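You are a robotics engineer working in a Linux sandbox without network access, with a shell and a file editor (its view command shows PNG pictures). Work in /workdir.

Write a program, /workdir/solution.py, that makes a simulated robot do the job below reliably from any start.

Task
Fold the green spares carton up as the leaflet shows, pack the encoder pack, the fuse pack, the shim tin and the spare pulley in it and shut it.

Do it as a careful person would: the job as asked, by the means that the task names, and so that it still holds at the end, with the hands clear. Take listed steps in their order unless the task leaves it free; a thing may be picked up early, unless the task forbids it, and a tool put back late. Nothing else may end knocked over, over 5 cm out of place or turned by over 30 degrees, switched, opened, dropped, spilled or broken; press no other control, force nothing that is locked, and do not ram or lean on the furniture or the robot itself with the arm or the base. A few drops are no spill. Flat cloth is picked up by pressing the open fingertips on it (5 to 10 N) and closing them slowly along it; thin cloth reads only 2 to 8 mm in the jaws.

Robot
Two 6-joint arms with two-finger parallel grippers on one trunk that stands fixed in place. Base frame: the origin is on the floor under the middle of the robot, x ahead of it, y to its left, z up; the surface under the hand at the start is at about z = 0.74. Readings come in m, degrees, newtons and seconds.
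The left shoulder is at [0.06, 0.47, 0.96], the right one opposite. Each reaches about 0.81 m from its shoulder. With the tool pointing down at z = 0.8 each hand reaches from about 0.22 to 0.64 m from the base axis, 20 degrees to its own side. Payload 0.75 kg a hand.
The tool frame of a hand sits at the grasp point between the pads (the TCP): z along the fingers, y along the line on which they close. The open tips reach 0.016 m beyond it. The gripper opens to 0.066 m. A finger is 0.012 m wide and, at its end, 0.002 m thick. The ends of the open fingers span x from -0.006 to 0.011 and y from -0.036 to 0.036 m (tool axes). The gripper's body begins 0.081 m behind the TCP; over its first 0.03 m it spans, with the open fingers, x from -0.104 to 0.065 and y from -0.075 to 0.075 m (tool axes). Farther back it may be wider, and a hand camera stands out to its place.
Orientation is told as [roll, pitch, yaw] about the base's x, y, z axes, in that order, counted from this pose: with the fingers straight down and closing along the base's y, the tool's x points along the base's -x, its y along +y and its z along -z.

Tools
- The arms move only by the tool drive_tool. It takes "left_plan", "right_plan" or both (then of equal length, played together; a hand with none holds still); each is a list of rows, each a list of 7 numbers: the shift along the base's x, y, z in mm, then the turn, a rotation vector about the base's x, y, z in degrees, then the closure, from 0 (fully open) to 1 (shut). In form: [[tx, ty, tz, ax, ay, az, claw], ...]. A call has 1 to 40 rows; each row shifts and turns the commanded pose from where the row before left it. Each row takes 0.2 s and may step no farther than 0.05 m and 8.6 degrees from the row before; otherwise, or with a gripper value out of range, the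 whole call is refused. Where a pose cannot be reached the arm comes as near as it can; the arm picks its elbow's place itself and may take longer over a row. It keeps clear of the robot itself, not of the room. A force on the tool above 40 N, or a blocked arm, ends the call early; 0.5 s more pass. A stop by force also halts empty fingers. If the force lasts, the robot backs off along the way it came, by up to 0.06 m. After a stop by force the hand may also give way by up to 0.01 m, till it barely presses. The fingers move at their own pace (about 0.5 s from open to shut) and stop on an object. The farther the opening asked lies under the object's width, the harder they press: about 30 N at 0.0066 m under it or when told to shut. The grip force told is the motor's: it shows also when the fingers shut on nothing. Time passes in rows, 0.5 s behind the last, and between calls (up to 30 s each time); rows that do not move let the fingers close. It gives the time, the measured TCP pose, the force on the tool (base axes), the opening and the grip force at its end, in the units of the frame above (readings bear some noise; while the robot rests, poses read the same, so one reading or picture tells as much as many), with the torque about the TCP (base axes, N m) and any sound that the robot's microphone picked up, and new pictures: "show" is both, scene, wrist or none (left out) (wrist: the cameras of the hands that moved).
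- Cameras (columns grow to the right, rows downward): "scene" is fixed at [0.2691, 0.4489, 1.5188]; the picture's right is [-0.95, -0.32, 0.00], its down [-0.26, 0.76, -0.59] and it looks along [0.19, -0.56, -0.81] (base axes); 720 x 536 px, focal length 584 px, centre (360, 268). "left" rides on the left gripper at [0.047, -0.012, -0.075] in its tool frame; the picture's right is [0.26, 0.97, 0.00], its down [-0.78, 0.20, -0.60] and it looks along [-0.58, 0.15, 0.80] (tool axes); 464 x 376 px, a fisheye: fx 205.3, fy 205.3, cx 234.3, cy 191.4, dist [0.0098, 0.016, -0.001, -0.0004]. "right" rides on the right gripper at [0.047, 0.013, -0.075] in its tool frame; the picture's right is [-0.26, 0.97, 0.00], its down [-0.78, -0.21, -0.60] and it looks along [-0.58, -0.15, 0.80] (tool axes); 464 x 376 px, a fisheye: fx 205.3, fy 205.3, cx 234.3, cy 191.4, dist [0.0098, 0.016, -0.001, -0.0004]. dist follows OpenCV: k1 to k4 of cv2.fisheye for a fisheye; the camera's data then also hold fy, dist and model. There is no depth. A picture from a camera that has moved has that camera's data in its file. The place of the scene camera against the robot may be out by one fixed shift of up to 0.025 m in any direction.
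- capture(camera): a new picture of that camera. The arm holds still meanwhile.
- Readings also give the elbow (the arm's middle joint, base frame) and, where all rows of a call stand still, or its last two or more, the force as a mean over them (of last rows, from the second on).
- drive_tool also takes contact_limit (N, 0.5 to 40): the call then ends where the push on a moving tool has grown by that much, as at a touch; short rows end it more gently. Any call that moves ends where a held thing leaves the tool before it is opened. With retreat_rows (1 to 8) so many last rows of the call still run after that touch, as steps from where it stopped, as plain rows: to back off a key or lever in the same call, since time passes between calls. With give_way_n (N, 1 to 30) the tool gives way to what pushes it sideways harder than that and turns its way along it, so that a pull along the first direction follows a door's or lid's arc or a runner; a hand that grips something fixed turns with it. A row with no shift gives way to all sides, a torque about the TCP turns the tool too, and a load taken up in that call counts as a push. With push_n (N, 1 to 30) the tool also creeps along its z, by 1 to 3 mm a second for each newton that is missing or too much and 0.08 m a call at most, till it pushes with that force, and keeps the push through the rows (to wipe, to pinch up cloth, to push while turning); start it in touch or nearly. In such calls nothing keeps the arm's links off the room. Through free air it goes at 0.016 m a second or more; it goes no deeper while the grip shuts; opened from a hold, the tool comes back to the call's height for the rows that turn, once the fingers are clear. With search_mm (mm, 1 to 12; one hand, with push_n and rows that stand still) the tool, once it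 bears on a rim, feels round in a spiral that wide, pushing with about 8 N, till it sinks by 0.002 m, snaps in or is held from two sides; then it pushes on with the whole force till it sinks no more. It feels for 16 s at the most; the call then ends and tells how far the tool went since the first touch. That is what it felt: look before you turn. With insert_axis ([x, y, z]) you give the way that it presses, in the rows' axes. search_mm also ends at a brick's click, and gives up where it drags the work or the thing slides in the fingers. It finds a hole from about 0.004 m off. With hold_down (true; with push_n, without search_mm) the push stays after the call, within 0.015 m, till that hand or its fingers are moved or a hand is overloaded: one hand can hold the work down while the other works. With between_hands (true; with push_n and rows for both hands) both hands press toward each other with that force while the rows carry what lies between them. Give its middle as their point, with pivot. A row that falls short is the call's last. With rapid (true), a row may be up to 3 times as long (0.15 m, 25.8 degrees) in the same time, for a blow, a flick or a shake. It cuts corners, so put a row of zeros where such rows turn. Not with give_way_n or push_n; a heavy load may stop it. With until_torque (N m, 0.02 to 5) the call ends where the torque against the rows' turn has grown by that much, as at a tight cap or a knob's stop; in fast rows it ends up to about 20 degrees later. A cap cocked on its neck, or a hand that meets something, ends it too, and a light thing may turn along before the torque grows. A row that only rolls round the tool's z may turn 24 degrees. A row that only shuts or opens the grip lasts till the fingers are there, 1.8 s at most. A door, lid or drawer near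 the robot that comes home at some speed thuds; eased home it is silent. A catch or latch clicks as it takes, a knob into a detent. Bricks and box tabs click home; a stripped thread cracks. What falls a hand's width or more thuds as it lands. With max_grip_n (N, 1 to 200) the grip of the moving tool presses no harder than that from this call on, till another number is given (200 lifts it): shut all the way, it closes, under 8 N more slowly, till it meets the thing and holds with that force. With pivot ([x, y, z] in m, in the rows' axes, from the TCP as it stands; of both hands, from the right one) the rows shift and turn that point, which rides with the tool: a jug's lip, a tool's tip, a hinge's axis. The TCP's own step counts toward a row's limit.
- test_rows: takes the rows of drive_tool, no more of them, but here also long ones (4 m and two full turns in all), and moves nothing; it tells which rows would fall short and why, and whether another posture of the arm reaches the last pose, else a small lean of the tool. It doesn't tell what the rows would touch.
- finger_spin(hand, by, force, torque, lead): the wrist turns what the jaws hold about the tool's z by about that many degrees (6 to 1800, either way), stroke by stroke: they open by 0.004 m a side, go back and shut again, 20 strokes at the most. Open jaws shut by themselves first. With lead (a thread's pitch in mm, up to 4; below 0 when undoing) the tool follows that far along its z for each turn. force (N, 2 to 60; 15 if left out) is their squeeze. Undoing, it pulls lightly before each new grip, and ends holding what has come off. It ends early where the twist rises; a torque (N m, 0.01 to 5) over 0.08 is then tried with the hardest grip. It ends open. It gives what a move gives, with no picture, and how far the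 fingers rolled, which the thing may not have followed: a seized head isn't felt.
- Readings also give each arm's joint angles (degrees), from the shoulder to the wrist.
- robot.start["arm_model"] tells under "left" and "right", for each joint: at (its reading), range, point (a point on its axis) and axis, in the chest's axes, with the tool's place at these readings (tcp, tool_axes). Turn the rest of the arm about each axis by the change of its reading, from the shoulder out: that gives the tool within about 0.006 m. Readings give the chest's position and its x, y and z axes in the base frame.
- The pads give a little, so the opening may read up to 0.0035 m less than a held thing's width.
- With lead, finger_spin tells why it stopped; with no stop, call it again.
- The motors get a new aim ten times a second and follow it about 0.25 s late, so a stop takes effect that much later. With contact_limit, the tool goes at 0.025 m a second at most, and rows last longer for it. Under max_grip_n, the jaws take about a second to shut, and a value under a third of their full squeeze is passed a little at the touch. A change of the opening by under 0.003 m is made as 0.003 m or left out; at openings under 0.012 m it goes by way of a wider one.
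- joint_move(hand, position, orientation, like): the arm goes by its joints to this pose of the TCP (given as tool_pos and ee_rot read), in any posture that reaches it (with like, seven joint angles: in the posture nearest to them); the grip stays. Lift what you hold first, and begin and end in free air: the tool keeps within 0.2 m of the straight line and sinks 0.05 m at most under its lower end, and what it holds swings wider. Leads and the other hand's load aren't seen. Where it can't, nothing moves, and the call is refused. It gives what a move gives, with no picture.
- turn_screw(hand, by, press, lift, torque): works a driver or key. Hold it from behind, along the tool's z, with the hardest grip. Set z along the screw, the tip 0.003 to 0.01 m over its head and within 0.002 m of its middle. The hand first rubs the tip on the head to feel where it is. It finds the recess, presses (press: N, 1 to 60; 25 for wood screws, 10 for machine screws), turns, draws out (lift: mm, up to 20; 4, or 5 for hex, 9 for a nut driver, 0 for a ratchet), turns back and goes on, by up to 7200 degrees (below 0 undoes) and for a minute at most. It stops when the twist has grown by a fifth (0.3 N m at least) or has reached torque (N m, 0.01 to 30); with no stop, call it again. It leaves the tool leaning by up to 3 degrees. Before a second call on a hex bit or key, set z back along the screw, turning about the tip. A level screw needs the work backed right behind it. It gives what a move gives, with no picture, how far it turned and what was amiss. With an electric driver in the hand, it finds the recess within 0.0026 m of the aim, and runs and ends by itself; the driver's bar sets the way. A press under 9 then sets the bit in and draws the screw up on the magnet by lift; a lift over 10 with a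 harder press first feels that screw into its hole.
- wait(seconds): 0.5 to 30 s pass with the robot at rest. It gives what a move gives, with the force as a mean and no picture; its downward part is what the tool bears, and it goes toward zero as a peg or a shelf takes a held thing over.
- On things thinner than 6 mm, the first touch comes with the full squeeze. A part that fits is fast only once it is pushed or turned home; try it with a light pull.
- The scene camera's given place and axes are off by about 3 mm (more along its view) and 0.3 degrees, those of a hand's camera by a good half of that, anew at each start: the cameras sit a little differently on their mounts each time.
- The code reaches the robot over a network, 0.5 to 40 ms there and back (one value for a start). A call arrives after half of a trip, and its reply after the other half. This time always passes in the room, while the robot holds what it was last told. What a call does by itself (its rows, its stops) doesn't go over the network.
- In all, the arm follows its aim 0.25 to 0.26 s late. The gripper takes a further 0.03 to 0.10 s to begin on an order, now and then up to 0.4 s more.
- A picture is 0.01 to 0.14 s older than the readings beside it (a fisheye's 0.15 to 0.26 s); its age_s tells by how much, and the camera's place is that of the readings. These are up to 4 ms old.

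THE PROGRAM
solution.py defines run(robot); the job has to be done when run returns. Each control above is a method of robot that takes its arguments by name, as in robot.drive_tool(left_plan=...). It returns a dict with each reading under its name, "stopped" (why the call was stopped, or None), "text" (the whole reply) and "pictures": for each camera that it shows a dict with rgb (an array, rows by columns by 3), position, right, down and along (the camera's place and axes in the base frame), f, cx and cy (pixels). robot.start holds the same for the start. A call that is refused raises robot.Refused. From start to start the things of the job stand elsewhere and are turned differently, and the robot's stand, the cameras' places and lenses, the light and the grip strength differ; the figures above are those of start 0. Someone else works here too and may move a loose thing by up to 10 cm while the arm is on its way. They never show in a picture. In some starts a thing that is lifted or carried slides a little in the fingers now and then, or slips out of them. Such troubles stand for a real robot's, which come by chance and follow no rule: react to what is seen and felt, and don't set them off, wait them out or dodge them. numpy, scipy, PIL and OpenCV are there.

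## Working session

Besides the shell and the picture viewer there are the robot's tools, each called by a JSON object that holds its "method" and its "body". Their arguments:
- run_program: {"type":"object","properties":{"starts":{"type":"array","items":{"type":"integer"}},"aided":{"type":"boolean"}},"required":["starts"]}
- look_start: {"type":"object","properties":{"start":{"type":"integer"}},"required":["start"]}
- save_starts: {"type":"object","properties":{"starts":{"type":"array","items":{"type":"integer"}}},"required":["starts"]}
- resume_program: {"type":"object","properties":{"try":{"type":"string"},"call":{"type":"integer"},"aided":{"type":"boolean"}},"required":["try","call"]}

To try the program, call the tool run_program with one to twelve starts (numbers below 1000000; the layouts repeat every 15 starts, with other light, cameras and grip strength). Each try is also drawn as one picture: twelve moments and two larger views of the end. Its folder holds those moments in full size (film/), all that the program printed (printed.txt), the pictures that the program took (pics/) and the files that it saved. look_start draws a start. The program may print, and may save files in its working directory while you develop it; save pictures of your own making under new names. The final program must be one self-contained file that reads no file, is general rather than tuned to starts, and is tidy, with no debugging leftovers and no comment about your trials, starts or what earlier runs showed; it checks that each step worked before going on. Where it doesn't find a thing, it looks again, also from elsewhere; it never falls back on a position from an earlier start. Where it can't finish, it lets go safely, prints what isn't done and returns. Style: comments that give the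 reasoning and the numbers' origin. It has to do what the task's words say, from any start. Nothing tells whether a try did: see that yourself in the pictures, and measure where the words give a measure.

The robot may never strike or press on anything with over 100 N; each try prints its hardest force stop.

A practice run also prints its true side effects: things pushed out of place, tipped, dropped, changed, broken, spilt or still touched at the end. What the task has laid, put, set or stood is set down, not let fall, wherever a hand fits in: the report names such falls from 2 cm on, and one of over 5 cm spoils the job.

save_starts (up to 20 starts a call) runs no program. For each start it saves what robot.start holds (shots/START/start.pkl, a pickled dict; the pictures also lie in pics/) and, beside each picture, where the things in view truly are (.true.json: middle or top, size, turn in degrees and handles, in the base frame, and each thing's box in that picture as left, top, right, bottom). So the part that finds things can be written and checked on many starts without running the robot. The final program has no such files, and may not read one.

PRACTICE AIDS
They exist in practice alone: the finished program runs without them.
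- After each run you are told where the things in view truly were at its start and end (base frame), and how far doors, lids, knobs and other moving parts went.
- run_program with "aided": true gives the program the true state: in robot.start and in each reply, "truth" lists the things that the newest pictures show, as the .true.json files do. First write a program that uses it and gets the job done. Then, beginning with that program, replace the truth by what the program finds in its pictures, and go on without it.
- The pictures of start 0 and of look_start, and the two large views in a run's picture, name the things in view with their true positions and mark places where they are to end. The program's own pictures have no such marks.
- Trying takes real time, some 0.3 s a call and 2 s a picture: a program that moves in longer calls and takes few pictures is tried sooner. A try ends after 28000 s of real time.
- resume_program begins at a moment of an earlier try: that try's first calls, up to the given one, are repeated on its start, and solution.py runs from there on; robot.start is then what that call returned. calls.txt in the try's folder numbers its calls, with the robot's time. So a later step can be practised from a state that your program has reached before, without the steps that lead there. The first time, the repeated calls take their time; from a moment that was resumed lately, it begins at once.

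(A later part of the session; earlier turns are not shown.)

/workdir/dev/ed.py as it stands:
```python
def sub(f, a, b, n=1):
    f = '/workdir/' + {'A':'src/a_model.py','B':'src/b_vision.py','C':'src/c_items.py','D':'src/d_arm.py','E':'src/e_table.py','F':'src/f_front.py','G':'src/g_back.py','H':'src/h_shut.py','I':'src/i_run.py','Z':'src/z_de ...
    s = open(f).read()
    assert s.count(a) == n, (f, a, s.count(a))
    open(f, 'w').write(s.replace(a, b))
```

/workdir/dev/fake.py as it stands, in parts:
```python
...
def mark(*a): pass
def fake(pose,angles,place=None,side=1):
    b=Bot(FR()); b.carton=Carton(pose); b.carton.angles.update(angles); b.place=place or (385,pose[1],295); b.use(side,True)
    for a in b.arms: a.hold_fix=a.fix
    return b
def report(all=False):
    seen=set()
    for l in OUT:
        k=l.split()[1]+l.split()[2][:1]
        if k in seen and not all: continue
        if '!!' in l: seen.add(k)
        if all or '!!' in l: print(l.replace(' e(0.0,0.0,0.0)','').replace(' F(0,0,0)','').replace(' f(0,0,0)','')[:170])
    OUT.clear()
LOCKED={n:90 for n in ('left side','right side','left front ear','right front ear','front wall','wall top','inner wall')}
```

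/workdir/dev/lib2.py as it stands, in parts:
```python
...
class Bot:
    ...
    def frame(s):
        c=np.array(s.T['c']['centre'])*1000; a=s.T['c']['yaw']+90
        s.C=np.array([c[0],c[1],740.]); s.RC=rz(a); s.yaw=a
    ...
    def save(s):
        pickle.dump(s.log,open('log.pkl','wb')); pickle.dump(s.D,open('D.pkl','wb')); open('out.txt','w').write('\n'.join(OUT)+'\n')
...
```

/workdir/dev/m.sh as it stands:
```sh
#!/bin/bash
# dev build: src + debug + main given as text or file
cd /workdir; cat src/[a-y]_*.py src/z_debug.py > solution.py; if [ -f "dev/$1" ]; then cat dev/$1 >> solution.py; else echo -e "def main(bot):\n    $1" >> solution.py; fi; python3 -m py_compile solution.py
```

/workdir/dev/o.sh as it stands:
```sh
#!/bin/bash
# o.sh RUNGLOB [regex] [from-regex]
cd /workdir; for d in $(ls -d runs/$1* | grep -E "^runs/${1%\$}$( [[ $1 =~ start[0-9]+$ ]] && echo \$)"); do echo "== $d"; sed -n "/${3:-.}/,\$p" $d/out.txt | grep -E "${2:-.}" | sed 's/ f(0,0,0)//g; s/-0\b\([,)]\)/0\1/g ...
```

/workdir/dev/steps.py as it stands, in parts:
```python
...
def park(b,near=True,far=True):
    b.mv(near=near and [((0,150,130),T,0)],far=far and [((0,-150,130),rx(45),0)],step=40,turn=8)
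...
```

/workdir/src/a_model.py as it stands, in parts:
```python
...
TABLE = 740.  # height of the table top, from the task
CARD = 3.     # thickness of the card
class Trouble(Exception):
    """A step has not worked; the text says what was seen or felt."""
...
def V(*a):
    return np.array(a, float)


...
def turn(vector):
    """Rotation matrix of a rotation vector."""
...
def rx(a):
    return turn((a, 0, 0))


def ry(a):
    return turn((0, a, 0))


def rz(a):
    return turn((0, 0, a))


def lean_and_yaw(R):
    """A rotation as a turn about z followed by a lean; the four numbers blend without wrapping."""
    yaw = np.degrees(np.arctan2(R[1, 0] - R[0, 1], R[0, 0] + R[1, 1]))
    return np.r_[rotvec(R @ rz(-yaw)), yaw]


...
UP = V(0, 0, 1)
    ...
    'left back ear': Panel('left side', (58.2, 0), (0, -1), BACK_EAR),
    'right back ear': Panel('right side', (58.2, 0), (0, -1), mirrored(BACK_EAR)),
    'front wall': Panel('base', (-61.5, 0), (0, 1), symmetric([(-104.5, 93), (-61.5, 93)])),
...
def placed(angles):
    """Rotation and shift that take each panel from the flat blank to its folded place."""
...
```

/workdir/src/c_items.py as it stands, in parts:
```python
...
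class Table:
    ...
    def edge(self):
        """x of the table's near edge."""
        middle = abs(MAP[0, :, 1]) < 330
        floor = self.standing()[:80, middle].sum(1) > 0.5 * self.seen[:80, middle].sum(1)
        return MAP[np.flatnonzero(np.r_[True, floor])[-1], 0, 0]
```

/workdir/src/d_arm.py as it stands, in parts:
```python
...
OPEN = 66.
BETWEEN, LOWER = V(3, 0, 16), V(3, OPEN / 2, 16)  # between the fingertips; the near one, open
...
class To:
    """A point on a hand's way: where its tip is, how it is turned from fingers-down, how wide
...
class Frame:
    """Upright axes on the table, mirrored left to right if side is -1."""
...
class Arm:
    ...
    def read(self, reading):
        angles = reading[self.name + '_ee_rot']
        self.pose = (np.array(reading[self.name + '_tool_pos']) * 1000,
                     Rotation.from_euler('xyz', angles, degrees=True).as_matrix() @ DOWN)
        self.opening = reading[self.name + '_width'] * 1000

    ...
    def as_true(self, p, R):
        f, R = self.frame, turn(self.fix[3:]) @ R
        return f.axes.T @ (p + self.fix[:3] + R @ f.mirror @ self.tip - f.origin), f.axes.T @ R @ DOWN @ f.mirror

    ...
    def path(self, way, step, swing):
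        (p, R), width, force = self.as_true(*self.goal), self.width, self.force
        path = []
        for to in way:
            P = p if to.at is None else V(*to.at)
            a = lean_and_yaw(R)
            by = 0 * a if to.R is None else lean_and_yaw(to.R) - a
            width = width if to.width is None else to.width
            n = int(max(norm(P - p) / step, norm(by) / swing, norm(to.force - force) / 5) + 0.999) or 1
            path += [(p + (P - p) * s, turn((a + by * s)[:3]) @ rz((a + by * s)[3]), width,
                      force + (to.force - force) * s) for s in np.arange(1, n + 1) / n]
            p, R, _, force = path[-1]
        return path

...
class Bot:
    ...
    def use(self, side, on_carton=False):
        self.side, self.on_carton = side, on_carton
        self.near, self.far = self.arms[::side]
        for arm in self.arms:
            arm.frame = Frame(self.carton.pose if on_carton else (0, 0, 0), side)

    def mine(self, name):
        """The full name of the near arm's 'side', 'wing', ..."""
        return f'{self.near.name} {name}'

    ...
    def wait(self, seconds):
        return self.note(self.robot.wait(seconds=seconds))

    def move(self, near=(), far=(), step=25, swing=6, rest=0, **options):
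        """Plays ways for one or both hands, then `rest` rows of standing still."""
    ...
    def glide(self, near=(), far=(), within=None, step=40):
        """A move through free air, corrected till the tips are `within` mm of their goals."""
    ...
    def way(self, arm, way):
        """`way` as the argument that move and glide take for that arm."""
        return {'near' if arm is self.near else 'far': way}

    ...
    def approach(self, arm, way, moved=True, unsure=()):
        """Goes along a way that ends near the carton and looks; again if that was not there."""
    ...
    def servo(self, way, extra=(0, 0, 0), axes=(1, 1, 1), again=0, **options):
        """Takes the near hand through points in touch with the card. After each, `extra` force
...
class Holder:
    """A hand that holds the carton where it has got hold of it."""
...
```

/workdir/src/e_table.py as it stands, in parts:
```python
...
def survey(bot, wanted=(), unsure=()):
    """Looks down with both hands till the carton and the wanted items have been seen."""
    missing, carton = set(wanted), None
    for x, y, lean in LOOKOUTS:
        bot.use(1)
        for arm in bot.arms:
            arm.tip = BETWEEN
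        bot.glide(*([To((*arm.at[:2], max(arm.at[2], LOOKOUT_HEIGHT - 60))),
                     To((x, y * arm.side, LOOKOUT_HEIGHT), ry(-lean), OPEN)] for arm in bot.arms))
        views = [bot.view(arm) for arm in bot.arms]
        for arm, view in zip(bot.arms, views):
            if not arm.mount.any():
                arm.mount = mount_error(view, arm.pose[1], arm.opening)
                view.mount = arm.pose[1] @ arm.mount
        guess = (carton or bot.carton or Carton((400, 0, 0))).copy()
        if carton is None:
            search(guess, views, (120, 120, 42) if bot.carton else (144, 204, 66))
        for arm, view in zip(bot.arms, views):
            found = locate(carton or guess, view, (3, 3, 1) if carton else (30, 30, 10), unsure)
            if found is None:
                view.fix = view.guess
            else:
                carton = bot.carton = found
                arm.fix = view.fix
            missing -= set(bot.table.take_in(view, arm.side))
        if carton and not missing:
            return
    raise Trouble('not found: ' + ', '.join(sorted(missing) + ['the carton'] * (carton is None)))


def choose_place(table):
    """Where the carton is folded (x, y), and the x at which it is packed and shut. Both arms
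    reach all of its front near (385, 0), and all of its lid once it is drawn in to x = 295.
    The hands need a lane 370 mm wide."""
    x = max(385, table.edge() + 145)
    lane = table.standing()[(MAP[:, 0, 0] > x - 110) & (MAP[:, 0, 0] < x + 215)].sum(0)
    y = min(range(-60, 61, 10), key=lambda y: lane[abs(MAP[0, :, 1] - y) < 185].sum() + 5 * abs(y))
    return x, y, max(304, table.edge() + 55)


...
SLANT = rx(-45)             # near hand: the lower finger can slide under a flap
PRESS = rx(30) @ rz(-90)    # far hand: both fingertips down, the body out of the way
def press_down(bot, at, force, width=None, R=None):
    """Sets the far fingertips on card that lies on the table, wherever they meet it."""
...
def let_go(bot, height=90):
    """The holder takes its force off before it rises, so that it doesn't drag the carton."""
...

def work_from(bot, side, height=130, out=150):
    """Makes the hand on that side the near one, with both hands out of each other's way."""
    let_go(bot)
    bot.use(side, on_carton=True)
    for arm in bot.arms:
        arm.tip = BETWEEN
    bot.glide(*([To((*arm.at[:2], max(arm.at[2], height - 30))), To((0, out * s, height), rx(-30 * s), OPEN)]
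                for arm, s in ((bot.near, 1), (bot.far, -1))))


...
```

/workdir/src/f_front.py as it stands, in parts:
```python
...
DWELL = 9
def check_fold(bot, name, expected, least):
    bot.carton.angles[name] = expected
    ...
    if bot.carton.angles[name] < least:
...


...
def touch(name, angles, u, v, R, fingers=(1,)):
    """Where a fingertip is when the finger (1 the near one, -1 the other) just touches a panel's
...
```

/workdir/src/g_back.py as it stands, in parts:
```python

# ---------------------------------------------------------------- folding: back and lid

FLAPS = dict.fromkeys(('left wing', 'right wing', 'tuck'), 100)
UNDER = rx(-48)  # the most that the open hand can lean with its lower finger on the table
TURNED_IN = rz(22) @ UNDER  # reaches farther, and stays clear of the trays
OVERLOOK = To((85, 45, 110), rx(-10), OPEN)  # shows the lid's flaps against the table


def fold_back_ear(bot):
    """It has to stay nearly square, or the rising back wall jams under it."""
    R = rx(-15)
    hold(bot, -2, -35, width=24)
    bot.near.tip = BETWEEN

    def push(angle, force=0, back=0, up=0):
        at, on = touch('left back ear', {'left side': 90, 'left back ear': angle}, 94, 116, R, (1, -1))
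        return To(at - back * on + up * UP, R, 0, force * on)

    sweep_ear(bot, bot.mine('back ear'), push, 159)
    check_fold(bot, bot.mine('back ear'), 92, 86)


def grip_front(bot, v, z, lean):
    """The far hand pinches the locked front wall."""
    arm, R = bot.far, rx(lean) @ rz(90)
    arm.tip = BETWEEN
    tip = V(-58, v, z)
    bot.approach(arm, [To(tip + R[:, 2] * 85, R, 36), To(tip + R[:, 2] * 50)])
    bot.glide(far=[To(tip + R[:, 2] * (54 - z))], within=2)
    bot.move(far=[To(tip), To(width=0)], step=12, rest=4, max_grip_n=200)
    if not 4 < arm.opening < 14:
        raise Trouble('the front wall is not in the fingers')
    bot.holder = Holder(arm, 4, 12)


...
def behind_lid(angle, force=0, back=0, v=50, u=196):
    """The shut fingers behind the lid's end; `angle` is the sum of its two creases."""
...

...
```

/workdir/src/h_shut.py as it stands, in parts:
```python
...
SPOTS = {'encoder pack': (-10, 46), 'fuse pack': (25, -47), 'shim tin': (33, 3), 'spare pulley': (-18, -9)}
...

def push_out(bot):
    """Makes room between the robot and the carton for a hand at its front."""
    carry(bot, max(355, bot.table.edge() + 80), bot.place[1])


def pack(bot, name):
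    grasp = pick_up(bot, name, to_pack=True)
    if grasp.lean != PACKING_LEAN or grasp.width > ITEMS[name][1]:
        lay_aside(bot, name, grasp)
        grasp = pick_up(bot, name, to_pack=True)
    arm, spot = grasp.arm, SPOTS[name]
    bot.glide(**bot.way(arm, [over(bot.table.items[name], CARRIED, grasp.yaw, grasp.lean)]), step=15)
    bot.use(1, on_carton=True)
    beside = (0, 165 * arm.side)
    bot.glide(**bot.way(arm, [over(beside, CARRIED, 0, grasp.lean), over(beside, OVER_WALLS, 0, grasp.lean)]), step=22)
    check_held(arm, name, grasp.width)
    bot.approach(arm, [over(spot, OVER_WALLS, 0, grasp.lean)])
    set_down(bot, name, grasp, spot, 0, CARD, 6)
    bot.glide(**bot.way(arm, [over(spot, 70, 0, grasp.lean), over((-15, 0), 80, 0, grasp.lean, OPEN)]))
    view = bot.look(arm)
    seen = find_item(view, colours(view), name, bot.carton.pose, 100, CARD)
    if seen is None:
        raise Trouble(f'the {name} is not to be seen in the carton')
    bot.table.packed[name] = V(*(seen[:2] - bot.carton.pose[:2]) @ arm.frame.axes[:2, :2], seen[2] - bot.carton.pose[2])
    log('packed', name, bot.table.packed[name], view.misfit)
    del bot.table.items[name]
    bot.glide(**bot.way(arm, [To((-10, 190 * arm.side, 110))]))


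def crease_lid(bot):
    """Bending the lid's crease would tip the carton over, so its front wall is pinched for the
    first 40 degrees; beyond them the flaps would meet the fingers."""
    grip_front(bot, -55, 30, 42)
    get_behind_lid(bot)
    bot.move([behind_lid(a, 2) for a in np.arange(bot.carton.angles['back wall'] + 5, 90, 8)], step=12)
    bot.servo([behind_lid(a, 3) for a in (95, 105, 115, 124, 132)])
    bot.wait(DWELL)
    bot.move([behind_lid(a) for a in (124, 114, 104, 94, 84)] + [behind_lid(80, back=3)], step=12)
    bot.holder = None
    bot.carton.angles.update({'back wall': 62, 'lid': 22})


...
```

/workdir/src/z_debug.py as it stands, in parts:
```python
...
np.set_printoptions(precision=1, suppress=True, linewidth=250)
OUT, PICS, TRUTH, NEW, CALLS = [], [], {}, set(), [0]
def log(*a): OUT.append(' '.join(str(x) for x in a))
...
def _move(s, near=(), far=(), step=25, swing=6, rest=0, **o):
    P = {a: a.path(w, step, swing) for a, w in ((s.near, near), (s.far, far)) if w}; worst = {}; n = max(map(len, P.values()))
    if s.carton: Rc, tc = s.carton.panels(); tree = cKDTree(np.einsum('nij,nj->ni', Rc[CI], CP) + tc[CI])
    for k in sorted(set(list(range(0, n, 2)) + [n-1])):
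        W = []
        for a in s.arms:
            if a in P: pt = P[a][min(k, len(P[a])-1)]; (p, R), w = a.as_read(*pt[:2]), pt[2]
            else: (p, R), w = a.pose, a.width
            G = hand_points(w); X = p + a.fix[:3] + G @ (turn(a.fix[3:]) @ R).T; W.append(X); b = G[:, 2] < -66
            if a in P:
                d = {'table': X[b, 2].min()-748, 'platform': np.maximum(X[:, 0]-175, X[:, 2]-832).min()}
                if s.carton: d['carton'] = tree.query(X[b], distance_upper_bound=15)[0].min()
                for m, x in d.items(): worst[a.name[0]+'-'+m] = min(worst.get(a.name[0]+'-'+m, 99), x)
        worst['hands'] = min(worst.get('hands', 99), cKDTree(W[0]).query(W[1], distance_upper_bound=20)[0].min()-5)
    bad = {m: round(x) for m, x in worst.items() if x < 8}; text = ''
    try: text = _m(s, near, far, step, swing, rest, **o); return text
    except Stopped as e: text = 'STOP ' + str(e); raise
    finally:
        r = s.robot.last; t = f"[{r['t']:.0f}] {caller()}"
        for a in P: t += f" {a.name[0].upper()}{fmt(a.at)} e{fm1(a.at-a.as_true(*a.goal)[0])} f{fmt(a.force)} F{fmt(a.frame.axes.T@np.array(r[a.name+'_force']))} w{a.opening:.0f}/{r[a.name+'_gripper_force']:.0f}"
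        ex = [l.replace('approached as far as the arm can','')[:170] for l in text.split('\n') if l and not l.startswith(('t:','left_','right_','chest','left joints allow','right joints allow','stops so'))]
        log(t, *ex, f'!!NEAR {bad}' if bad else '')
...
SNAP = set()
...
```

```bash
cd /workdir; cp -r src /workdir/dev/src_yaw0
python3 - <<'E'
exec(open('/workdir/dev/ed.py').read())
sub('D','''        path = []
        for to in way:
            P = p if to.at is None else V(*to.at)
            a = lean_and_yaw(R)
            by = 0 * a if to.R is None else lean_and_yaw(to.R) - a
''','''        path, Q = [], self.frame.mirror @ self.frame.axes  # the wrist's roll counts from straight ahead
        for to in way:
            P = p if to.at is None else V(*to.at)
            a = lean_and_yaw(Q @ R)
            by = 0 * a if to.R is None else lean_and_yaw(Q @ to.R) - a
''')
sub('D',"turn((a + by * s)[:3]) @ rz((a + by * s)[3]), width,","Q.T @ turn((a + by * s)[:3]) @ rz((a + by * s)[3]), width,")
sub('E','''def work_from(bot, side, height=130, out=150):''','''def park(bot, arm, out=150, height=130):
    """The way up and out to an arm's own side of the place."""
    f, arm.tip = arm.frame, BETWEEN
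    there = f.axes.T @ (V(bot.place[0], bot.place[1] + arm.side * out, TABLE + height) - f.origin)
    return [To((*arm.at[:2], max(arm.at[2], height - 30))), To(there, f.axes.T @ rx(-30 * arm.side) @ f.mirror, OPEN)]


def work_from(bot, side, out=150, height=130):''')
sub('E','''    for arm in bot.arms:
        arm.tip = BETWEEN
    bot.glide(*([To((*arm.at[:2], max(arm.at[2], height - 30))), To((0, out * s, height), rx(-30 * s), OPEN)]
                for arm, s in ((bot.near, 1), (bot.far, -1))))
''','''    bot.glide(park(bot, bot.near, out, height), park(bot, bot.far, out, height))
''')
sub('E','''    """Where the carton is folded (x, y), and the x at which it is packed and shut. Both arms
    reach all of its front near (385, 0), and all of its lid once it is drawn in to x = 295.
    The hands need a lane 370 mm wide."""''','''    """Where the carton is folded. Both arms reach all of its front near (385, 0), and the hands
    need a lane 370 mm wide."""''')
sub('E',"    return x, y, max(304, table.edge() + 55)","    return V(x, y, 0)")
s=open('/workdir/src/g_back.py').read()
a=s.index('def fold_back_ear'); b=s.index('def grip_front')
s='''
# ---------------------------------------------------------------- folding: back and lid

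# The lid is too far off to be worked on from the back. So the carton is drawn in for its wings,
# and turned across, its lid to the left arm, for all that hinges the other way. These are its
# poses, counted from the place where it is folded.
DRAWN_IN, ACROSS, TO_SHUT = V(-45, 0, 0), V(0, -110, 90), V(0, -25, 90)
HANGING = rz(-90)  # the hands as they hang, seen from the carton that stands across
FLAPS = dict.fromkeys(('left wing', 'right wing', 'tuck'), 90)
AT_WING = rz(20) @ SLANT  # turned in, the hand stays clear of the trays


'''+s[a:b]+'''def grip_front(bot):
    """The far hand pinches the locked front wall, above anything that lies in the carton."""
    arm, R = bot.far, rx(12) @ HANGING
    arm.tip = BETWEEN
    tip = V(-58, 0, 27 if bot.table.packed else 18)
    bot.approach(arm, [To(tip + R[:, 2] * 85, R, 36), To(tip + R[:, 2] * 50)])
    bot.glide(far=[To(tip + R[:, 2] * (54 - tip[2]))], within=2)
    bot.move(far=[To(tip), To(width=0)], step=12, rest=4, max_grip_n=200)
    if not 4 < arm.opening < 14:
        raise Trouble('the front wall is not in the fingers')
    bot.holder = Holder(arm, 4, 12)


def carry(bot, where):
    """Drags the carton to a pose by its front wall, and keeps hold of it."""
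    arm, pose = bot.far, bot.place + where
    if not bot.holder:
        grip_front(bot)
    old, new = arm.frame, Frame(pose, bot.side)
    Q, here, R = old.axes.T @ new.axes, arm.at, arm.as_true(*arm.goal)[1]
    there = old.axes.T @ (new.origin - old.origin) + Q @ here
    bot.carton.pose = pose
    bot.move(far=[To(here + 4 * UP), To(there + 4 * UP, Q @ R), To(there, force=-4 * UP)], step=12, swing=4, rest=2)
    pose[:2] += (old.axes @ (arm.at - there))[:2]
    bot.holder = Holder(arm, 4, 12)
    bot.use(bot.side, on_carton=True)


def lift_lid(bot, push, top):
    """Bends the back wall's crease, which has the longer lever, and lets it down again."""
    start = bot.carton.angles['back wall']
    bot.move([push(a, 1) for a in np.arange(start + 5, top - 5, 8)], step=12)
    bot.servo([push(top, 1)], again=1)
    bot.wait(DWELL)
    bot.move([push(a, 0) for a in np.arange(top - 6, 0.5 * top - 12, -6)], step=12)


def float_lid(bot):
    """Leaves the lid off the table, so that a finger gets under its flaps."""
    near, far, under = bot.near, bot.far, V(175, 108, 3)
    carry(bot, DRAWN_IN)
    near.tip, R = LOWER, far.as_true(*far.goal)[1]
    bot.move(far=[To(width=20)], rest=1)  # in the fingers it stands askew
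    bot.approach(near, [To(under + (-12, 45, 85), AT_WING, OPEN), To(under + (-10, 40, 20))])
    here = far.at
    bot.glide([To(under + (-10, 32, 6))], within=2)
    bot.move(far=[To(here, width=0), To(), To(), To(here + 20 * UP, ry(-5) @ R)], step=10, rest=1)
    bot.move([To(under + (-8, 24, 1)), To(under)], step=10)
    bot.move(far=[To(here, R, force=-6 * UP)], step=10, rest=1)
    bot.holder = Holder(far, 6, 12)

    def push(angle, force):
        at, on = touch('left wing', {'back wall': angle}, *under[:2], AT_WING)
        return To(V(*at[:2], max(at[2], 3)), force=3 * force * on)

    lift_lid(bot, push, 42)
    bot.move([To(under), To(under + (-10, 35, 6))], step=12)
    let_go(bot)
    bot.glide([To(under + (-10, 40, 20))])
    check_fold(bot, 'back wall', 12, 4)


def pin_lid(bot, u, v, R, force):
    """The far hand takes the floating lid down along its arc and holds it on the table."""
    arm, width = bot.far, 50
    arm.tip, lead = BETWEEN, abs(R[0, 1]) * width / 2  # the finger that meets the lid first

    def on_lid(angle, up=0):
        Q, t = placed({'back wall': angle})['lid']
        return To(Q @ V(u + lead, v, CARD) + t + (-lead, 0, up), R, width)

    start = bot.carton.angles['back wall']
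    bot.approach(arm, [on_lid(start, 80), on_lid(start, 25)], moved=False)
    bot.move(far=[on_lid(a) for a in np.linspace(start, 7, 3)], step=10)
    press_down(bot, (u, v, CARD), force)


def fold_flap(bot, flap, spot, R, force, top):
    """The near finger lies under a flap of the pinned lid, and folds it over by `top` degrees."""
    def push(angle, share=1):
        at, on = touch(flap, {flap: angle}, *spot, R)
        return To(V(*at[:2], max(at[2], 2)), R, OPEN, share * force * on)

    bot.move([push(a) for a in (15, 30, 45, 60)], step=10)
    bot.servo([push(a) for a in (*range(80, top - 5, 20), top)], again=1)
    bot.wait(DWELL)
    bot.move([push(a, 0) for a in np.linspace(top - 12, top / 2, 6)], step=10)
    out = R[:, 2] * [0.4, 0.4, 1]
    bot.glide([To(push(top / 2).at + 110 * out)], step=20)
    bot.holder, here = None, bot.far.at
    bot.move(far=[To(here), To(here + (-1, 0, 15)), To(here + (-6, 0, 45))], step=6)
    bot.glide(far=park(bot, bot.far))


def fold_wing(bot):
    """Folded flat on the lid, a wing keeps some 100 degrees and will go in by itself."""
    arm = bot.near
    arm.tip = LOWER
    bot.approach(arm, [To((150, 155, 85), AT_WING, OPEN), To((152, 150, 22))])
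    bot.glide([To((154, 140, 6))], within=2)
    bot.move([To((157, 130, 3)), To((162, 112, 3))], step=8)
    pin_lid(bot, 140, -15, PRESS, 14)
    fold_flap(bot, 'left wing', (162, 114), AT_WING, 5, 172)
    bot.glide([To((150, 70, 100), rx(-10))])
    check_fold(bot, bot.mine('wing'), 102, 90)


def fold_tuck(bot):
    arm, R, v = bot.near, HANGING @ SLANT, 0
    arm.tip = LOWER
    bot.approach(arm, [To((280, v, 90), R, OPEN), To((275, v, 25))])
    bot.glide([To((268, v, 7))], within=2)
    bot.move([To((258, v, 3)), To((242, v, 3))], step=8)
    pin_lid(bot, 170, 0, HANGING @ PRESS, 20)
    fold_flap(bot, 'tuck', (245, v), R, 8, 130)
    bot.glide([To((265, 0, 90), HANGING @ rx(-15))])
    check_fold(bot, 'tuck', 78, 65)


def raise_back_wall(bot):
    arm, R = bot.near, HANGING @ SLANT
    grip_front(bot)
    arm.tip = LOWER

    def push(angle, force):
        at, on = touch('lid', dict(FLAPS, **{'back wall': angle}), 203, 0, R)
        return To(V(*at[:2], max(at[2], 3)), R, OPEN, 2.5 * force * on)

    def beside(up):
        return To(push(bot.carton.angles['back wall'] - 7, 0).at + (38, 0, up), R, OPEN)

    bot.approach(arm, [beside(85), beside(25)], unsure={'back wall': (0, 60)})
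    bot.move([beside(3), push(bot.carton.angles['back wall'] - 7, 0)], step=10)
    lift_lid(bot, push, 97)
    bot.glide([To(arm.at + (45, 0, 10)), To(arm.at + (55, 0, 40))], step=20)
    check_fold(bot, 'back wall', 50, 40)
'''
open('/workdir/src/g_back.py','w').write(s)
s=open('/workdir/src/h_shut.py').read()
s=s[:s.index('def push_out')]+s[s.index('def pack'):s.index('def crease_lid')]+'''def behind_lid(angle, force=0, back=0, up=0):
    """The shut fingers on the lid's back; `angle` is the sum of its two creases. They slide
    towards the crease as it rises: there the push cannot tip the carton, and it is hard enough
    to hold it."""
    R = HANGING @ rx(-38)
    angles = dict(FLAPS, **{'back wall': min(angle, 90), 'lid': max(angle - 90, 0)})
    at, on = touch('lid', angles, np.interp(angle, (60, 88, 120), (200, 170, 152)), 0, R, (1, -1))
    return To(at + (back, 0, up), R, 0, force * on)


def before_wall(u, z):
    """The shut far fingers, leaning so that their face to the carton is upright, at u."""
    return To((u - 2, 0, z), HANGING @ rx(22.4), 0)


def shut_lid(bot):
    """The far hand stands before the carton against the push on the lid, and in between it
    pushes the tuck in behind the front wall."""
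    near, far = bot.near, bot.far
    near.tip = far.tip = BETWEEN

    def start(back, up, width=0):
        to = behind_lid(bot.carton.angles['back wall'], back=back, up=up)
        return To(to.at, to.R, width)

    bot.approach(far, [To((-80, 0, 95), before_wall(0, 0).R, OPEN), To((-80, 0, 75))])
    bot.approach(near, [start(50, 75, OPEN), start(45, 45, OPEN)], moved=False, unsure={'back wall': (10, 70)})
    bot.glide([start(40, 40), start(20, 0)], [before_wall(-76, 70), before_wall(-70, 34)], step=20)
    bot.move([start(0, 0)], [before_wall(-63, 34)], step=5)
    bot.holder = Holder(far, 0, 10)
    mark(bot, 'half')
    angles = np.r_[np.arange(bot.carton.angles['back wall'] + 8, 86, 10), 90:153:8, 153]
    extra = bot.servo([behind_lid(a, np.interp(a, (45, 90, 105, 120), (1, 3, 5, 6))) for a in angles])
    bot.holder = None
    bot.move(far=[before_wall(-68, 35), before_wall(-68, 51), before_wall(-58, 51)], step=6, rest=1)
    snap(bot, 'far')
    bot.move(far=[To(before_wall(-47, 51).at, force=(3, 0, 0))], step=4, rest=2)
    snap(bot, 'far')
    extra = bot.servo([behind_lid(a, 5) for a in (158, 163, 167)], extra)
    snap(bot, 'far')
    bot.move(far=[before_wall(-68, 53), before_wall(-68, 35), before_wall(-63, 34)], step=6)
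    snap(bot, 'far')
    bot.holder = Holder(far, 0, 10)
    extra = bot.servo([behind_lid(a, 8) for a in (172, 176, 179)], extra)
    heard = bot.move([behind_lid(180, f) for f in (12, 16)], rest=4)
    snap(bot)
    bot.wait(DWELL)
    bot.move([behind_lid(180), behind_lid(180, up=25)], step=5)
    snap(bot, 'far')
    bot.wait(DWELL)
'''
open('/workdir/src/h_shut.py','w').write(s)
E
cat > dev/x4.py <<'E'
SNAP.update(['dwell'])
def main(bot):
    W=lambda s,*f,**k:lambda:[work_from(bot,s,**k)]+[g(bot) for g in f]
    def fl(): bot.place=V(*bot.place[:2],0); W(1,float_lid)()
    def shut(): SNAP.add('shut_lid'); shut_lid(bot)
    resume(bot,[('bear2',None),('float',fl),('wing1',W(1,fold_wing)),('wing2',W(-1,fold_wing)),
      ('across',W(1,lambda b:carry(b,ACROSS),let_go)),('tuck',W(1,fold_tuck)),('back',W(1,raise_back_wall,out=190)),
      ('pushed',lambda:(bot.glide(park(bot,bot.near,220,170)),carry(bot,DRAWN_IN),work_from(bot,1,190))),
      #*[('p'+n[:3],lambda n=n:pack(bot,n)) for n in SPOTS],
      ('toshut',W(1,lambda b:carry(b,TO_SHUT),let_go,out=240,height=170)),('shut',shut)])
E
cat > /tmp/t.py <<'E'
exec(open('/workdir/dev/fake.py').read())
def snap(*a): pass
for y in (0,):
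  b=fake((385,y,0),dict(LOCKED,**{'left back ear':90,'right back ear':90})); b.place=V(385,y,0)
  def resume(b,todo):
    for n,f in todo[1:]: f(); print('--',n); report()
  exec(open('/workdir/dev/x4.py').read()); main(b)
E
python3 /tmp/t.py
```

```text
-- float
-- wing1
   !!JOINT fold_wing:1649 left (-42,58,34,-7,81,-42) d594 jump17 1
-- wing2
   !!JOINT work_from:1228 left (-41,42,63,-13,65,-36) d545 jump29 2
   !!JOINT fold_wing:1649 right (42,58,34,7,81,42) d594 jump17 1
-- across
   !!JOINT work_from:1228 right (41,42,63,13,65,36) d545 jump29 2
-- tuck
[0] fold_flap:1630 L(224,0,28) f(-8,0,1) w66/0 R(170,0,3) f(4,0,-20) w50/0 click !!NEAR {'hands': 5}
[0] fold_flap:1632 L(231,0,25) w66/0 click !!NEAR {'hands': -3}
-- back
-- pushed
-- toshut
-- shut
[0] shut_lid:1747 L(56,0,104) f(-4,0,-1) w9/0 R(-65,-0,34) f(2,-0,0) w9/0 click !!NEAR {'l-carton': 7}
[0] shut_lid:1753 L(19,0,64) f(-2,-0,-5) w9/0 click !!NEAR {'l-carton': 2}
[0] shut_lid:1758 L(15,0,54) f(-1,-0,-8) w9/0 R(-65,-0,34) f(1,0,0) w9/0 click !!NEAR {'l-carton': 2}
[0] shut_lid:1759 L(14,0,48) f(-0,0,-16) w9/0 click !!NEAR {'l-carton': 5}
[0] shut_lid:1762 L(14,0,73) w9/0 click !!NEAR {'l-carton': 2}
```

```bash
cd /workdir; python3 - <<'E'
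exec(open('/workdir/dev/ed.py').read())
sub('G',"bot.glide([To((150, 70, 100), rx(-10))])","bot.glide([To((135, 75, 90), rz(10) @ rx(-18))])")
sub('G',"return To(V(*at[:2], max(at[2], 2)), R, OPEN, share * force * on)","return To(V(*at[:2], max(at[2], 2)), force=share * force * on)")
sub('G','''    arm, R, v = bot.near, HANGING @ SLANT, 0
    arm.tip = LOWER
    bot.approach(arm, [To((280, v, 90), R, OPEN), To((275, v, 25))])''','''    arm, R, v = bot.near, HANGING @ rx(-42), 0
    arm.tip = BETWEEN + (0, 20, 0)  # half open, to keep the upper finger off the other hand
    bot.approach(arm, [To((280, v, 90), R, 40), To((275, v, 25))])''')
sub('G',"[To((265, 0, 90), HANGING @ rx(-15))]","[To((255, 0, 90), HANGING @ rx(-15), OPEN)]")
E
python3 /tmp/t.py | grep -v l-carton; sed -i 's/bad = {m: round(x) for m, x in worst.items() if x < 8}/bad = {m: round(x) for m, x in worst.items() if x < NEAR}/; s/^OUT, PICS, TRUTH/NEAR = 8\nOUT, PICS, TRUTH/' src/z_debug.py; sed 's/^for y in/NEAR=14\nfor y in/' /tmp/t.py > /tmp/t3.py; python3 /tmp/t3.py | grep -E 'hands|table|platf|r-carton|^--'
```

```text
-- float
-- wing1
-- wing2
-- across
-- tuck
[0] fold_flap:1630 L(202,0,23) f(-6,-0,-5) w40/0 R(170,0,3) f(3,0,-20) w50/0 click !!NEAR {'hands': 6}
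[0] fold_flap:1632 L(231,0,25) w40/0 click !!NEAR {'hands': 7}
-- back
-- pushed
-- toshut
-- shut
-- float
-- wing1
-- wing2
-- across
-- tuck
[0] fold_flap:1630 L(206,0,26) f(-7,-0,-4) w40/0 R(170,0,3) f(3,0,-20) w50/0 click !!NEAR {'hands': 9}
[0] fold_flap:1632 L(231,0,25) w40/0 click !!NEAR {'hands': 7}
-- back
-- pushed
-- toshut
-- shut
```

```bash
cd /workdir; dev/m.sh x4.py; grep MARK runs/049_start13/out.txt
```

```text
MARK bear1 call 267 t 454.6
MARK bear2 call 289 t 494.6
MARK in call 298 t 512.6
MARK float call 312 t 537.0
```

{"method": "resume_program", "body": {"try": "049_start13", "call": 289, "aided": true}}

```text
start 13: the program ran to its end; ended at 794 s after 183 calls; force stops 1, the hardest at 40 N; side effects: kit box front is still touched; kit box lid is still touched; picture: runs/059_start13/film.png
truly, at the start (base frame, m): green spares carton middle [0.401, -0.005, 0.741], turned -90.0 degrees; encoder pack middle [0.282, 0.165, 0.749], turned -58.0 degrees; green spares carton inside top [0.403, -0.005, 0.743], turned -90.0 degrees; fuse pack middle [0.343, -0.231, 0.749], turned -85.0 degrees; shim tin middle [0.512, -0.162, 0.749], turned 178.0 degrees; spare pulley middle [0.508, 0.212, 0.748], turned -80.0 degrees; green spares carton left front ear middle [0.315, 0.108, 0.741], turned to -0.0 degrees (shut 90.0, open 0.0); green spares carton left side middle [0.4, 0.109, 0.741], turned to 0.0 degrees (shut 90.0, open 0.0); green spares carton front wall middle [0.318, -0.005, 0.741], turned to -0.0 degrees (shut 90.0, open 0.0); green spares carton wall top middle [0.293, -0.005, 0.741], turned to -0.0 degrees (shut 90.0, open 0.0); green spares carton inner wall middle [0.269, -0.005, 0.741], turned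 to 0.0 degrees (shut 90.0, open 0.0); green spares carton left back ear middle [0.483, 0.109, 0.741], turned to 0.0 degrees (shut 90.0, open 0.0); green spares carton right front ear middle [0.316, -0.118, 0.741], turned to -0.0 degrees (shut 90.0, open 0.0); green spares carton right side middle [0.402, -0.118, 0.741], turned to 0.0 degrees (shut 90.0, open 0.0); yellow tray middle [0.405, 0.32, 0.752], turned -180.0 degrees; green spares carton back wall middle [0.484, -0.004, 0.741], turned to -0.0 degrees (shut 90.0, open 0.0)
truly, at the end (base frame, m): green spares carton middle [0.425, -0.054, 0.741], turned -7.0 degrees; encoder pack middle [0.266, 0.253, 0.749], turned -1.0 degrees; green spares carton inside top [0.425, -0.053, 0.743], turned -7.0 degrees; fuse pack middle [0.347, -0.248, 0.749], turned 1.0 degrees; shim tin middle [0.375, -0.329, 0.749], turned 178.0 degrees; spare pulley middle [0.541, 0.251, 0.748], turned -80.0 degrees; green spares carton wall top middle [0.418, -0.112, 0.785], turned to 86.3 degrees (shut 90.0, open 0.0); green spares carton front wall middle [0.417, -0.116, 0.763], turned to 89.8 degrees (shut 90.0, open 0.0); green spares carton inner wall middle [0.418, -0.108, 0.764], turned to 92.7 degrees (shut 90.0, open 0.0); green spares carton lid middle [0.429, -0.021, 0.834], turned to 27.1 degrees (shut 90.0, open 0.0); green spares carton back wall middle [0.433, 0.006, 0.763], turned to 91.5 degrees (shut 90.0, open 0.0); green spares carton left back ear middle [0.364, 0.003, 0.762], turned to 110.7 degrees (shut 90.0, open 0.0); green spares carton left lid wing middle [0.345, -0.025, 0.829], turned to 102.9 degrees (shut 90.0, open 0.0); green spares carton right back ear middle [0.499, -0.014, 0.762], turned to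 110.7 degrees (shut 90.0, open 0.0); green spares carton lid flap middle [0.424, -0.065, 0.885], turned to 57.3 degrees (shut 90.0, open 0.0); green spares carton right lid wing middle [0.51, -0.047, 0.829], turned to 102.6 degrees (shut 90.0, open 0.0)
truly, parts that move: green spares carton left front ear turns from 90 (shut) to 0 (open) degrees: -0 at the start, -0 to 89.8 on the way, 89.6 at the end; green spares carton left side turns from 90 (shut) to 0 (open) degrees: 0 at the start, 0 to 91.7 on the way, 91.7 at the end; green spares carton front wall turns from 90 (shut) to 0 (open) degrees: -0 at the start, -0 to 90.6 on the way, 89.8 at the end; green spares carton wall top turns from 90 (shut) to 0 (open) degrees: -0 at the start, -0 to 90.7 on the way, 86.3 at the end; green spares carton inner wall turns from 90 (shut) to 0 (open) degrees: 0 at the start, 0 to 93.5 on the way, 92.7 at the end; green spares carton left back ear turns from 90 (shut) to 0 (open) degrees: 0 at the start, 0 to 117 on the way, 110.7 at the end; green spares carton right front ear turns from 90 (shut) to 0 (open) degrees: -0 at the start, -0 to 89.7 on the way, 89.6 at the end; green spares carton right side turns from 90 (shut) to 0 (open) degrees: 0 at the start, 0 to 91.7 on the way, 91.7 at the end
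```

```bash
cd /workdir; W=200 dev/o.sh 059_start13 '>>|MARK|FAIL|CRASH|STOP|END|packed|heard' | sed 's/ fix([^)]*)//; s/lbe=9. rbe=9. //; s/fw=[0-9~]* //' | cut -c1-170 | tail -62
```

```text
== runs/059_start13
   >> #0 grip_front:1551 r m0.78 true (386,5,0) est (-1.2,0.8,-0.1)  lbe=93 rbe=92
   >> #1 float_lid:1589 l m0.89 true (348,-1,-1) est (0.3,1.4,-1.0)  lbe=92 rbe=92
   >> #2 dwell true (347,-7,-4) est None tilt 5 l=9 llw=6
   >> #3 float_lid:1605 l m0.55 true (347,-7,-5) est (2.9,6.0,0.7)  bw=4
MARK float call 316 t 541.6
   >> #4 fold_wing:1644 l m0.89 true (347,-7,-5) est (3.8,3.1,-0.3)  bw=4
   >> #5 pin_lid:1618 r m0.82 true (345,-11,-6) est (5.7,6.5,0.3)  bw=4
   >> #6 dwell true (344,-13,-7) est None tilt 4 bw=4 llw=172
   >> #7 fold_wing:1650 l m0.85 true (344,-12,-7) est (0.8,3.3,-0.5)  bw=4 llw=103
MARK wing1 call 344 t 589.8
   >> #8 fold_wing:1644 r m0.90 true (344,-12,-7) est (2.3,-2.4,-1.2)  bw=4 llw=103
   >> #9 pin_lid:1618 l m0.68 true (343,-9,-5) est (3.2,-4.7,-2.5)  bw=4 llw=103
   >> #10 dwell true (341,-6,-4) est None tilt 4 bw=4 llw=103 rlw=172
   >> #11 fold_wing:1650 r m0.83 true (341,-6,-4) est (0.3,-0.2,0.5)  bw=4 llw=103 rlw=103
MARK wing2 call 372 t 635.9
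   >> #12 grip_front:1551 r m0.77 true (341,-6,-4) est (-1.3,4.1,0.3)  bw=4 llw=103 rlw=103
MARK across call 381 t 656.2
   >> #13 fold_tuck:1656 l m0.90 true (384,-113,90) est (1.7,-0.5,-0.7)  bw=4 llw=103 rlw=103
   >> #14 pin_lid:1618 r m0.88 true (384,-113,90) est (1.6,-0.2,-0.6)  bw=4 llw=103 rlw=103
   >> #15 dwell true (384,-114,90) est None tilt 4 bw=4 llw=103 rlw=103 lf=135
   >> #16 fold_tuck:1662 l m0.69 true (384,-114,90) est (-0.4,-0.1,-0.1)  bw=4 llw=103 rlw=103 lf=78
MARK tuck call 407 t 701.2
   >> #17 grip_front:1551 r m0.79 true (384,-114,90) est (-0.5,3.7,0.6)  bw=4 llw=103 rlw=103 lf=78
   >> #18 raise_back_wall:1677 l m0.91 true (384,-113,90) est (2.3,1.1,-0.4)  bw=4 llw=103 rlw=103 lf=78
   >> #19 dwell true (384,-113,90) est None  bw=91 l=11 llw=103 rlw=103 lf=78
   >> #20 raise_back_wall:1681 l m0.80 true (384,-112,90) est (2.5,-0.1,-0.7)  bw=41 llw=103 rlw=103 lf=62~81
MARK back call 425 t 738.9
MARK pushed call 431 t 755.1
   >> #21 grip_front:1551 r m0.73 true (345,-1,0) est (-1.8,4.8,0.5)  wt=87 bw=41 llw=103 rlw=103 lf=62~81
MARK toshut call 440 t 775.0
   >> #22 shut_lid:1740 r m0.83 true (389,-28,89) est (-0.8,1.7,0.1)  wt=86 bw=40 llw=103 rlw=103 lf=62~81
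   >> #23 shut_lid:1741 l m0.89 true (389,-28,89) est (-0.7,1.6,-0.0)  wt=86 bw=40 llw=103 rlw=103 lf=62~81
MARK half call 447 t 783.0
   >> #24 (-1,-2,-2) true (389,-27,90) est None  wt=86 bw=49 llw=103 rlw=103 lf=62
   >> #25 (-1,-2,-2) true (388,-24,89) est None  wt=86 bw=58 llw=103 rlw=103 lf=63
   >> #26 (-1,-2,-3) true (387,-24,89) est None  wt=86 bw=67 l=3 llw=103 rlw=103 lf=63
   >> #27 (-1,-2,-3) true (388,-25,89) est None  wt=86 bw=75 l=3 llw=103 rlw=103 lf=63
   >> #28 (-2,-3,-3) true (388,-25,89) est None tilt 1 wt=86 bw=86 l=4 llw=103 rlw=103 lf=63
   >> #29 (0,-2,-2) true (387,-26,89) est None tilt 2 wt=86 bw=90 l=4 llw=103 rlw=103 lf=63
   >> #30 (-1,-3,-2) true (390,-23,89) est None tilt 11 wt=86 bw=91 l=5 llw=103 rlw=103 lf=63
   >> #31 (-1,-3,-2) true (393,-27,89) est None tilt 8 wt=86 bw=91 l=16 llw=103 rlw=103 lf=63
   >> #32 (-3,-3,-2) true (395,-30,88) est None tilt 5 lbe=102 rbe=102 wt=86 bw=91 l=23 llw=103 rlw=103 lf=63
   >> #33 (-5,-3,-1) true (401,-35,87) est None tilt 2 lbe=112 rbe=112 wt=86 bw=92 l=25 llw=103 rlw=103 lf=56
   >> #34 (-9,-3,0) true (408,-42,86) est None  lbe=115 rbe=115 wt=86 bw=92 l=28 llw=103 rlw=103 lf=47
   >> #35 (-9,-5,-4) true (416,-48,85) est None  lbe=117 rbe=117 wt=86 bw=92 l=28 llw=103 rlw=103 lf=47
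[794] shut_lid:1747 L(23,-40,72) e(0.0,0.0,0.0) F(-5,-8,1) w0/26 R(-91,-27,32) e(0.0,0.0,0.0) F(-4,3,1) w0/25 STOP stopped in row 1 (left hand): the force on the tool pas
FAIL stopped in row 1 (left hand): the force on the tool passed its limit at 40 N (the readings are from after the stop); the commanded pose is now the measured one 865
END t=794 calls=472 pics=36 real=280 cpu=7 from 17:11:36
```

```bash
cd /workdir; W=190 dev/o.sh 059_start13 '^\[' 'MARK half' | cut -c1-190 | tail -9; ls runs/059_start13/film; python3 -c "
from PIL import Image
im=Image.open('runs/059_start13/film.png'); print(im.size)
w,h=im.size
im.crop((0,int(h*.55),w,h)).save('/tmp/m.png')"
```

```text
[787] shut_lid:1747 L(68,3,109) e(0.2,0.5,-0.2) f(-4,-2,-3) F(7,6,2) w0/26 R(-63,3,33) e(2.0,2.7,-1.2) f(-2,3,0) F(-1,0,2) w0/25 
[788] shut_lid:1747 L(57,4,103) e(-1.9,1.8,-0.7) f(-6,-3,-4) F(7,7,1) w0/26 R(-66,4,32) e(-0.6,3.9,-2.2) f(-2,3,0) F(-5,4,2) w0/25 
[789] shut_lid:1747 L(49,6,98) e(-0.7,2.1,-0.6) f(-5,-2,-4) F(8,7,3) w0/25 R(-68,1,32) e(-2.9,1.2,-2.3) f(-1,1,0) F(-5,2,1) w0/26 !!NEAR {'l-carton': 1}
[790] shut_lid:1747 L(44,-1,90) e(3.1,-2.2,-2.2) f(-6,-3,-5) F(11,8,4) w0/26 R(-69,-1,32) e(-3.9,-1.1,-2.5) f(0,1,0) F(-4,-1,2) w0/26 !!NEAR {'l-carton': 2}
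[790] shut_lid:1747 L(42,-5,83) e(6.3,-3.4,-3.3) f(-6,-3,-5) F(12,7,4) w0/26 R(-70,-3,32) e(-5.3,-2.8,-2.2) f(2,0,0) F(-9,5,2) w0/26 !!NEAR {'l-carton': 2}
[791] shut_lid:1747 L(38,-11,77) e(9.7,-8.2,-5.0) f(-8,-3,-6) F(17,8,5) w0/26 R(-74,-8,32) e(-8.6,-7.6,-1.9) f(4,0,0) F(-14,4,2) w0/25 !!NEAR {'l-carton': 1}
[792] shut_lid:1747 L(34,-19,72) e(14.0,-11.5,-5.8) f(-9,-3,-5) F(23,10,5) w0/26 R(-78,-13,32) e(-12.9,-13.0,-2.0) f(7,0,0) F(-16,0,0) w0/26 
[793] shut_lid:1747 L(27,-28,72) e(15.9,-15.1,-0.6) f(-12,-3,-5) F(33,13,12) w0/26 R(-84,-20,32) e(-18.9,-19.9,-2.1) f(10,1,0) F(-22,-1,3) w0/25 
[794] shut_lid:1747 L(23,-40,72) e(0.0,0.0,0.0) F(-5,-8,1) w0/26 R(-91,-27,32) e(0.0,0.0,0.0) F(-4,3,1) w0/25 STOP stopped in row 1 (left hand): the force on the tool passed its limit at 40 
00_493s.png
01_519s.png
02_548s.png
03_578s.png
04_609s.png
05_642s.png
06_642s.png
07_676s.png
08_712s.png
09_750s.png
10_790s.png
11_794s.png
(1280, 1000)
```

View /tmp/m.png

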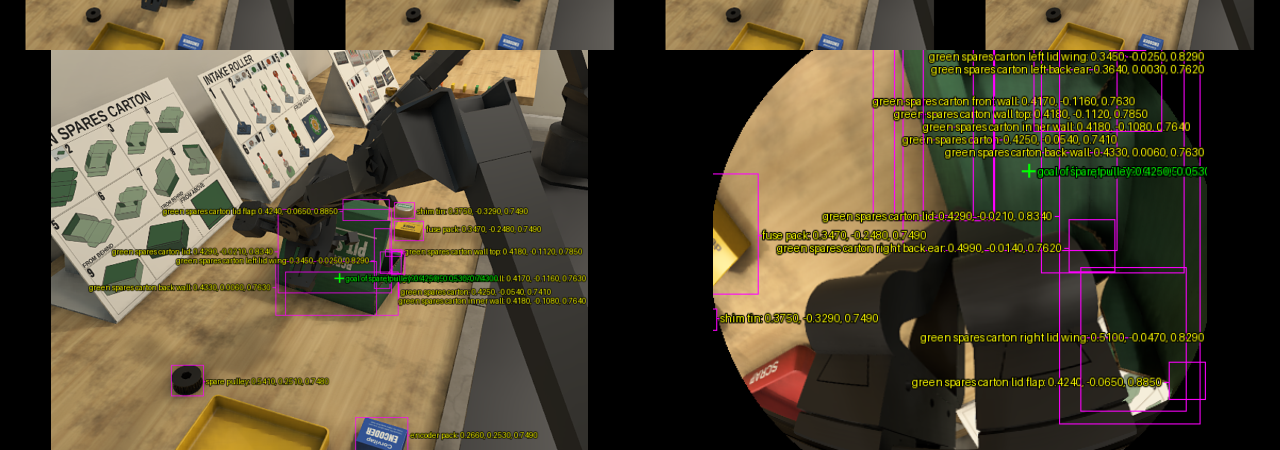

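```bash
cd /workdir; W=190 dev/o.sh 059_start13 'float_lid|lift_lid' | cut -c1-170 | sed -n 4,13p; python3 - <<'E'
exec(open('/workdir/dev/ed.py').read())
sub('G',"np.arange(top - 6, 0.5 * top - 12, -6)","np.linspace(top - 6, top / 2, 8)")
sub('G',"lift_lid(bot, push, 42)\n    bot.move([To(under), To(under + (-10, 35, 6))], step=12)","lift_lid(bot, push, 54)\n    bot.move([push(14, 0), To(under), To(under + (-10, 35, 6))], step=12)")
sub('G',"bot.glide([To(arm.at + (45, 0, 10)), To(arm.at + (55, 0, 40))], step=20)","bot.glide([To(arm.at + (55, 0, 48))], step=20)  # along the fingers, or the upper one catches the tuck")
sub('H','''def before_wall(u, z):
    """The shut far fingers, leaning so that their face to the carton is upright, at u."""
    return To((u - 2, 0, z), HANGING @ rx(22.4), 0)''','''def before_wall(u, z, lean=40):
    """The shut far fingers, clear of the tuck's swing. At a lean of 22 their face is upright."""
    return To((u - 2, 0, z), HANGING @ rx(lean), 0)''')
sub('H',"[before_wall(-76, 70), before_wall(-70, 34)]","[before_wall(-76, 70), before_wall(-70, 38)]")
sub('H',"[before_wall(-63, 34)], step=5)","[before_wall(-63, 38)], step=5)")
sub('H',"far=[before_wall(-68, 35), before_wall(-68, 51), before_wall(-58, 51)]","far=[before_wall(-70, 39), before_wall(-70, 51), before_wall(-60, 51, 24)]")
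sub('H',"To(before_wall(-47, 51).at, force=(3, 0, 0))","To(before_wall(-47, 51).at, force=(3, 0, 0))")
sub('H',"far=[before_wall(-68, 53), before_wall(-68, 35), before_wall(-63, 34)]","far=[before_wall(-70, 53, 32), before_wall(-70, 38), before_wall(-63, 38)]")
sub('H',"(60, 88, 120), (200, 170, 152)","(60, 88, 108), (200, 168, 152)")
E
dev/m.sh x4.py
```

```text
   >> #1 float_lid:1589 l m0.89 fix(-4.3,-2.4,-1.2,1.1,0.4,-1.6) true (348,-1,-1) est (0.3,1.4,-1.0)  lbe=92 rbe=92
[515] float_lid:1591 L(165,140,10) e(-0.3,0.5,0.8) F(-9,4,4) w66/0 
[517] float_lid:1592 R(-65,-4,41) e(-0.6,-0.3,-0.5) F(5,9,-4) w8/32 
[518] float_lid:1593 L(176,109,3) e(0.6,0.7,0.4) F(-9,6,4) w66/0 
[519] float_lid:1594 R(-66,-7,21) e(-1.7,-3.9,-0.3) f(0,0,-6) F(-6,-11,13) w8/33 
[521] lift_lid:1577 L(172,108,34) e(-0.6,-0.2,-1.6) f(-1,0,3) F(12,-3,-7) w66/0 
[522] lift_lid:1578 L(163,109,57) e(-0.7,0.1,-2.1) f(-2,0,2) F(13,-4,-6) w66/0 R(-66,-6,21) e(-1.5,-3.0,-0.6) f(1,0,-6) F(-5,-9,10) w8/33 
[523] lift_lid:1578 L(162,109,57) e(-0.8,0.6,-1.8) f(-3,1,3) F(6,-1,-7) w66/1 R(-66,-6,21) e(-1.3,-2.8,-0.6) f(1,-1,-6) F(-6,-9,11) w8/33 
[534] lift_lid:1580 L(177,108,4) e(-0.3,-0.3,-0.3) F(-8,4,5) w66/0 
[536] float_lid:1602 L(164,142,7) e(-1.2,-1.1,-2.3) F(10,-4,-6) w66/0 
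```

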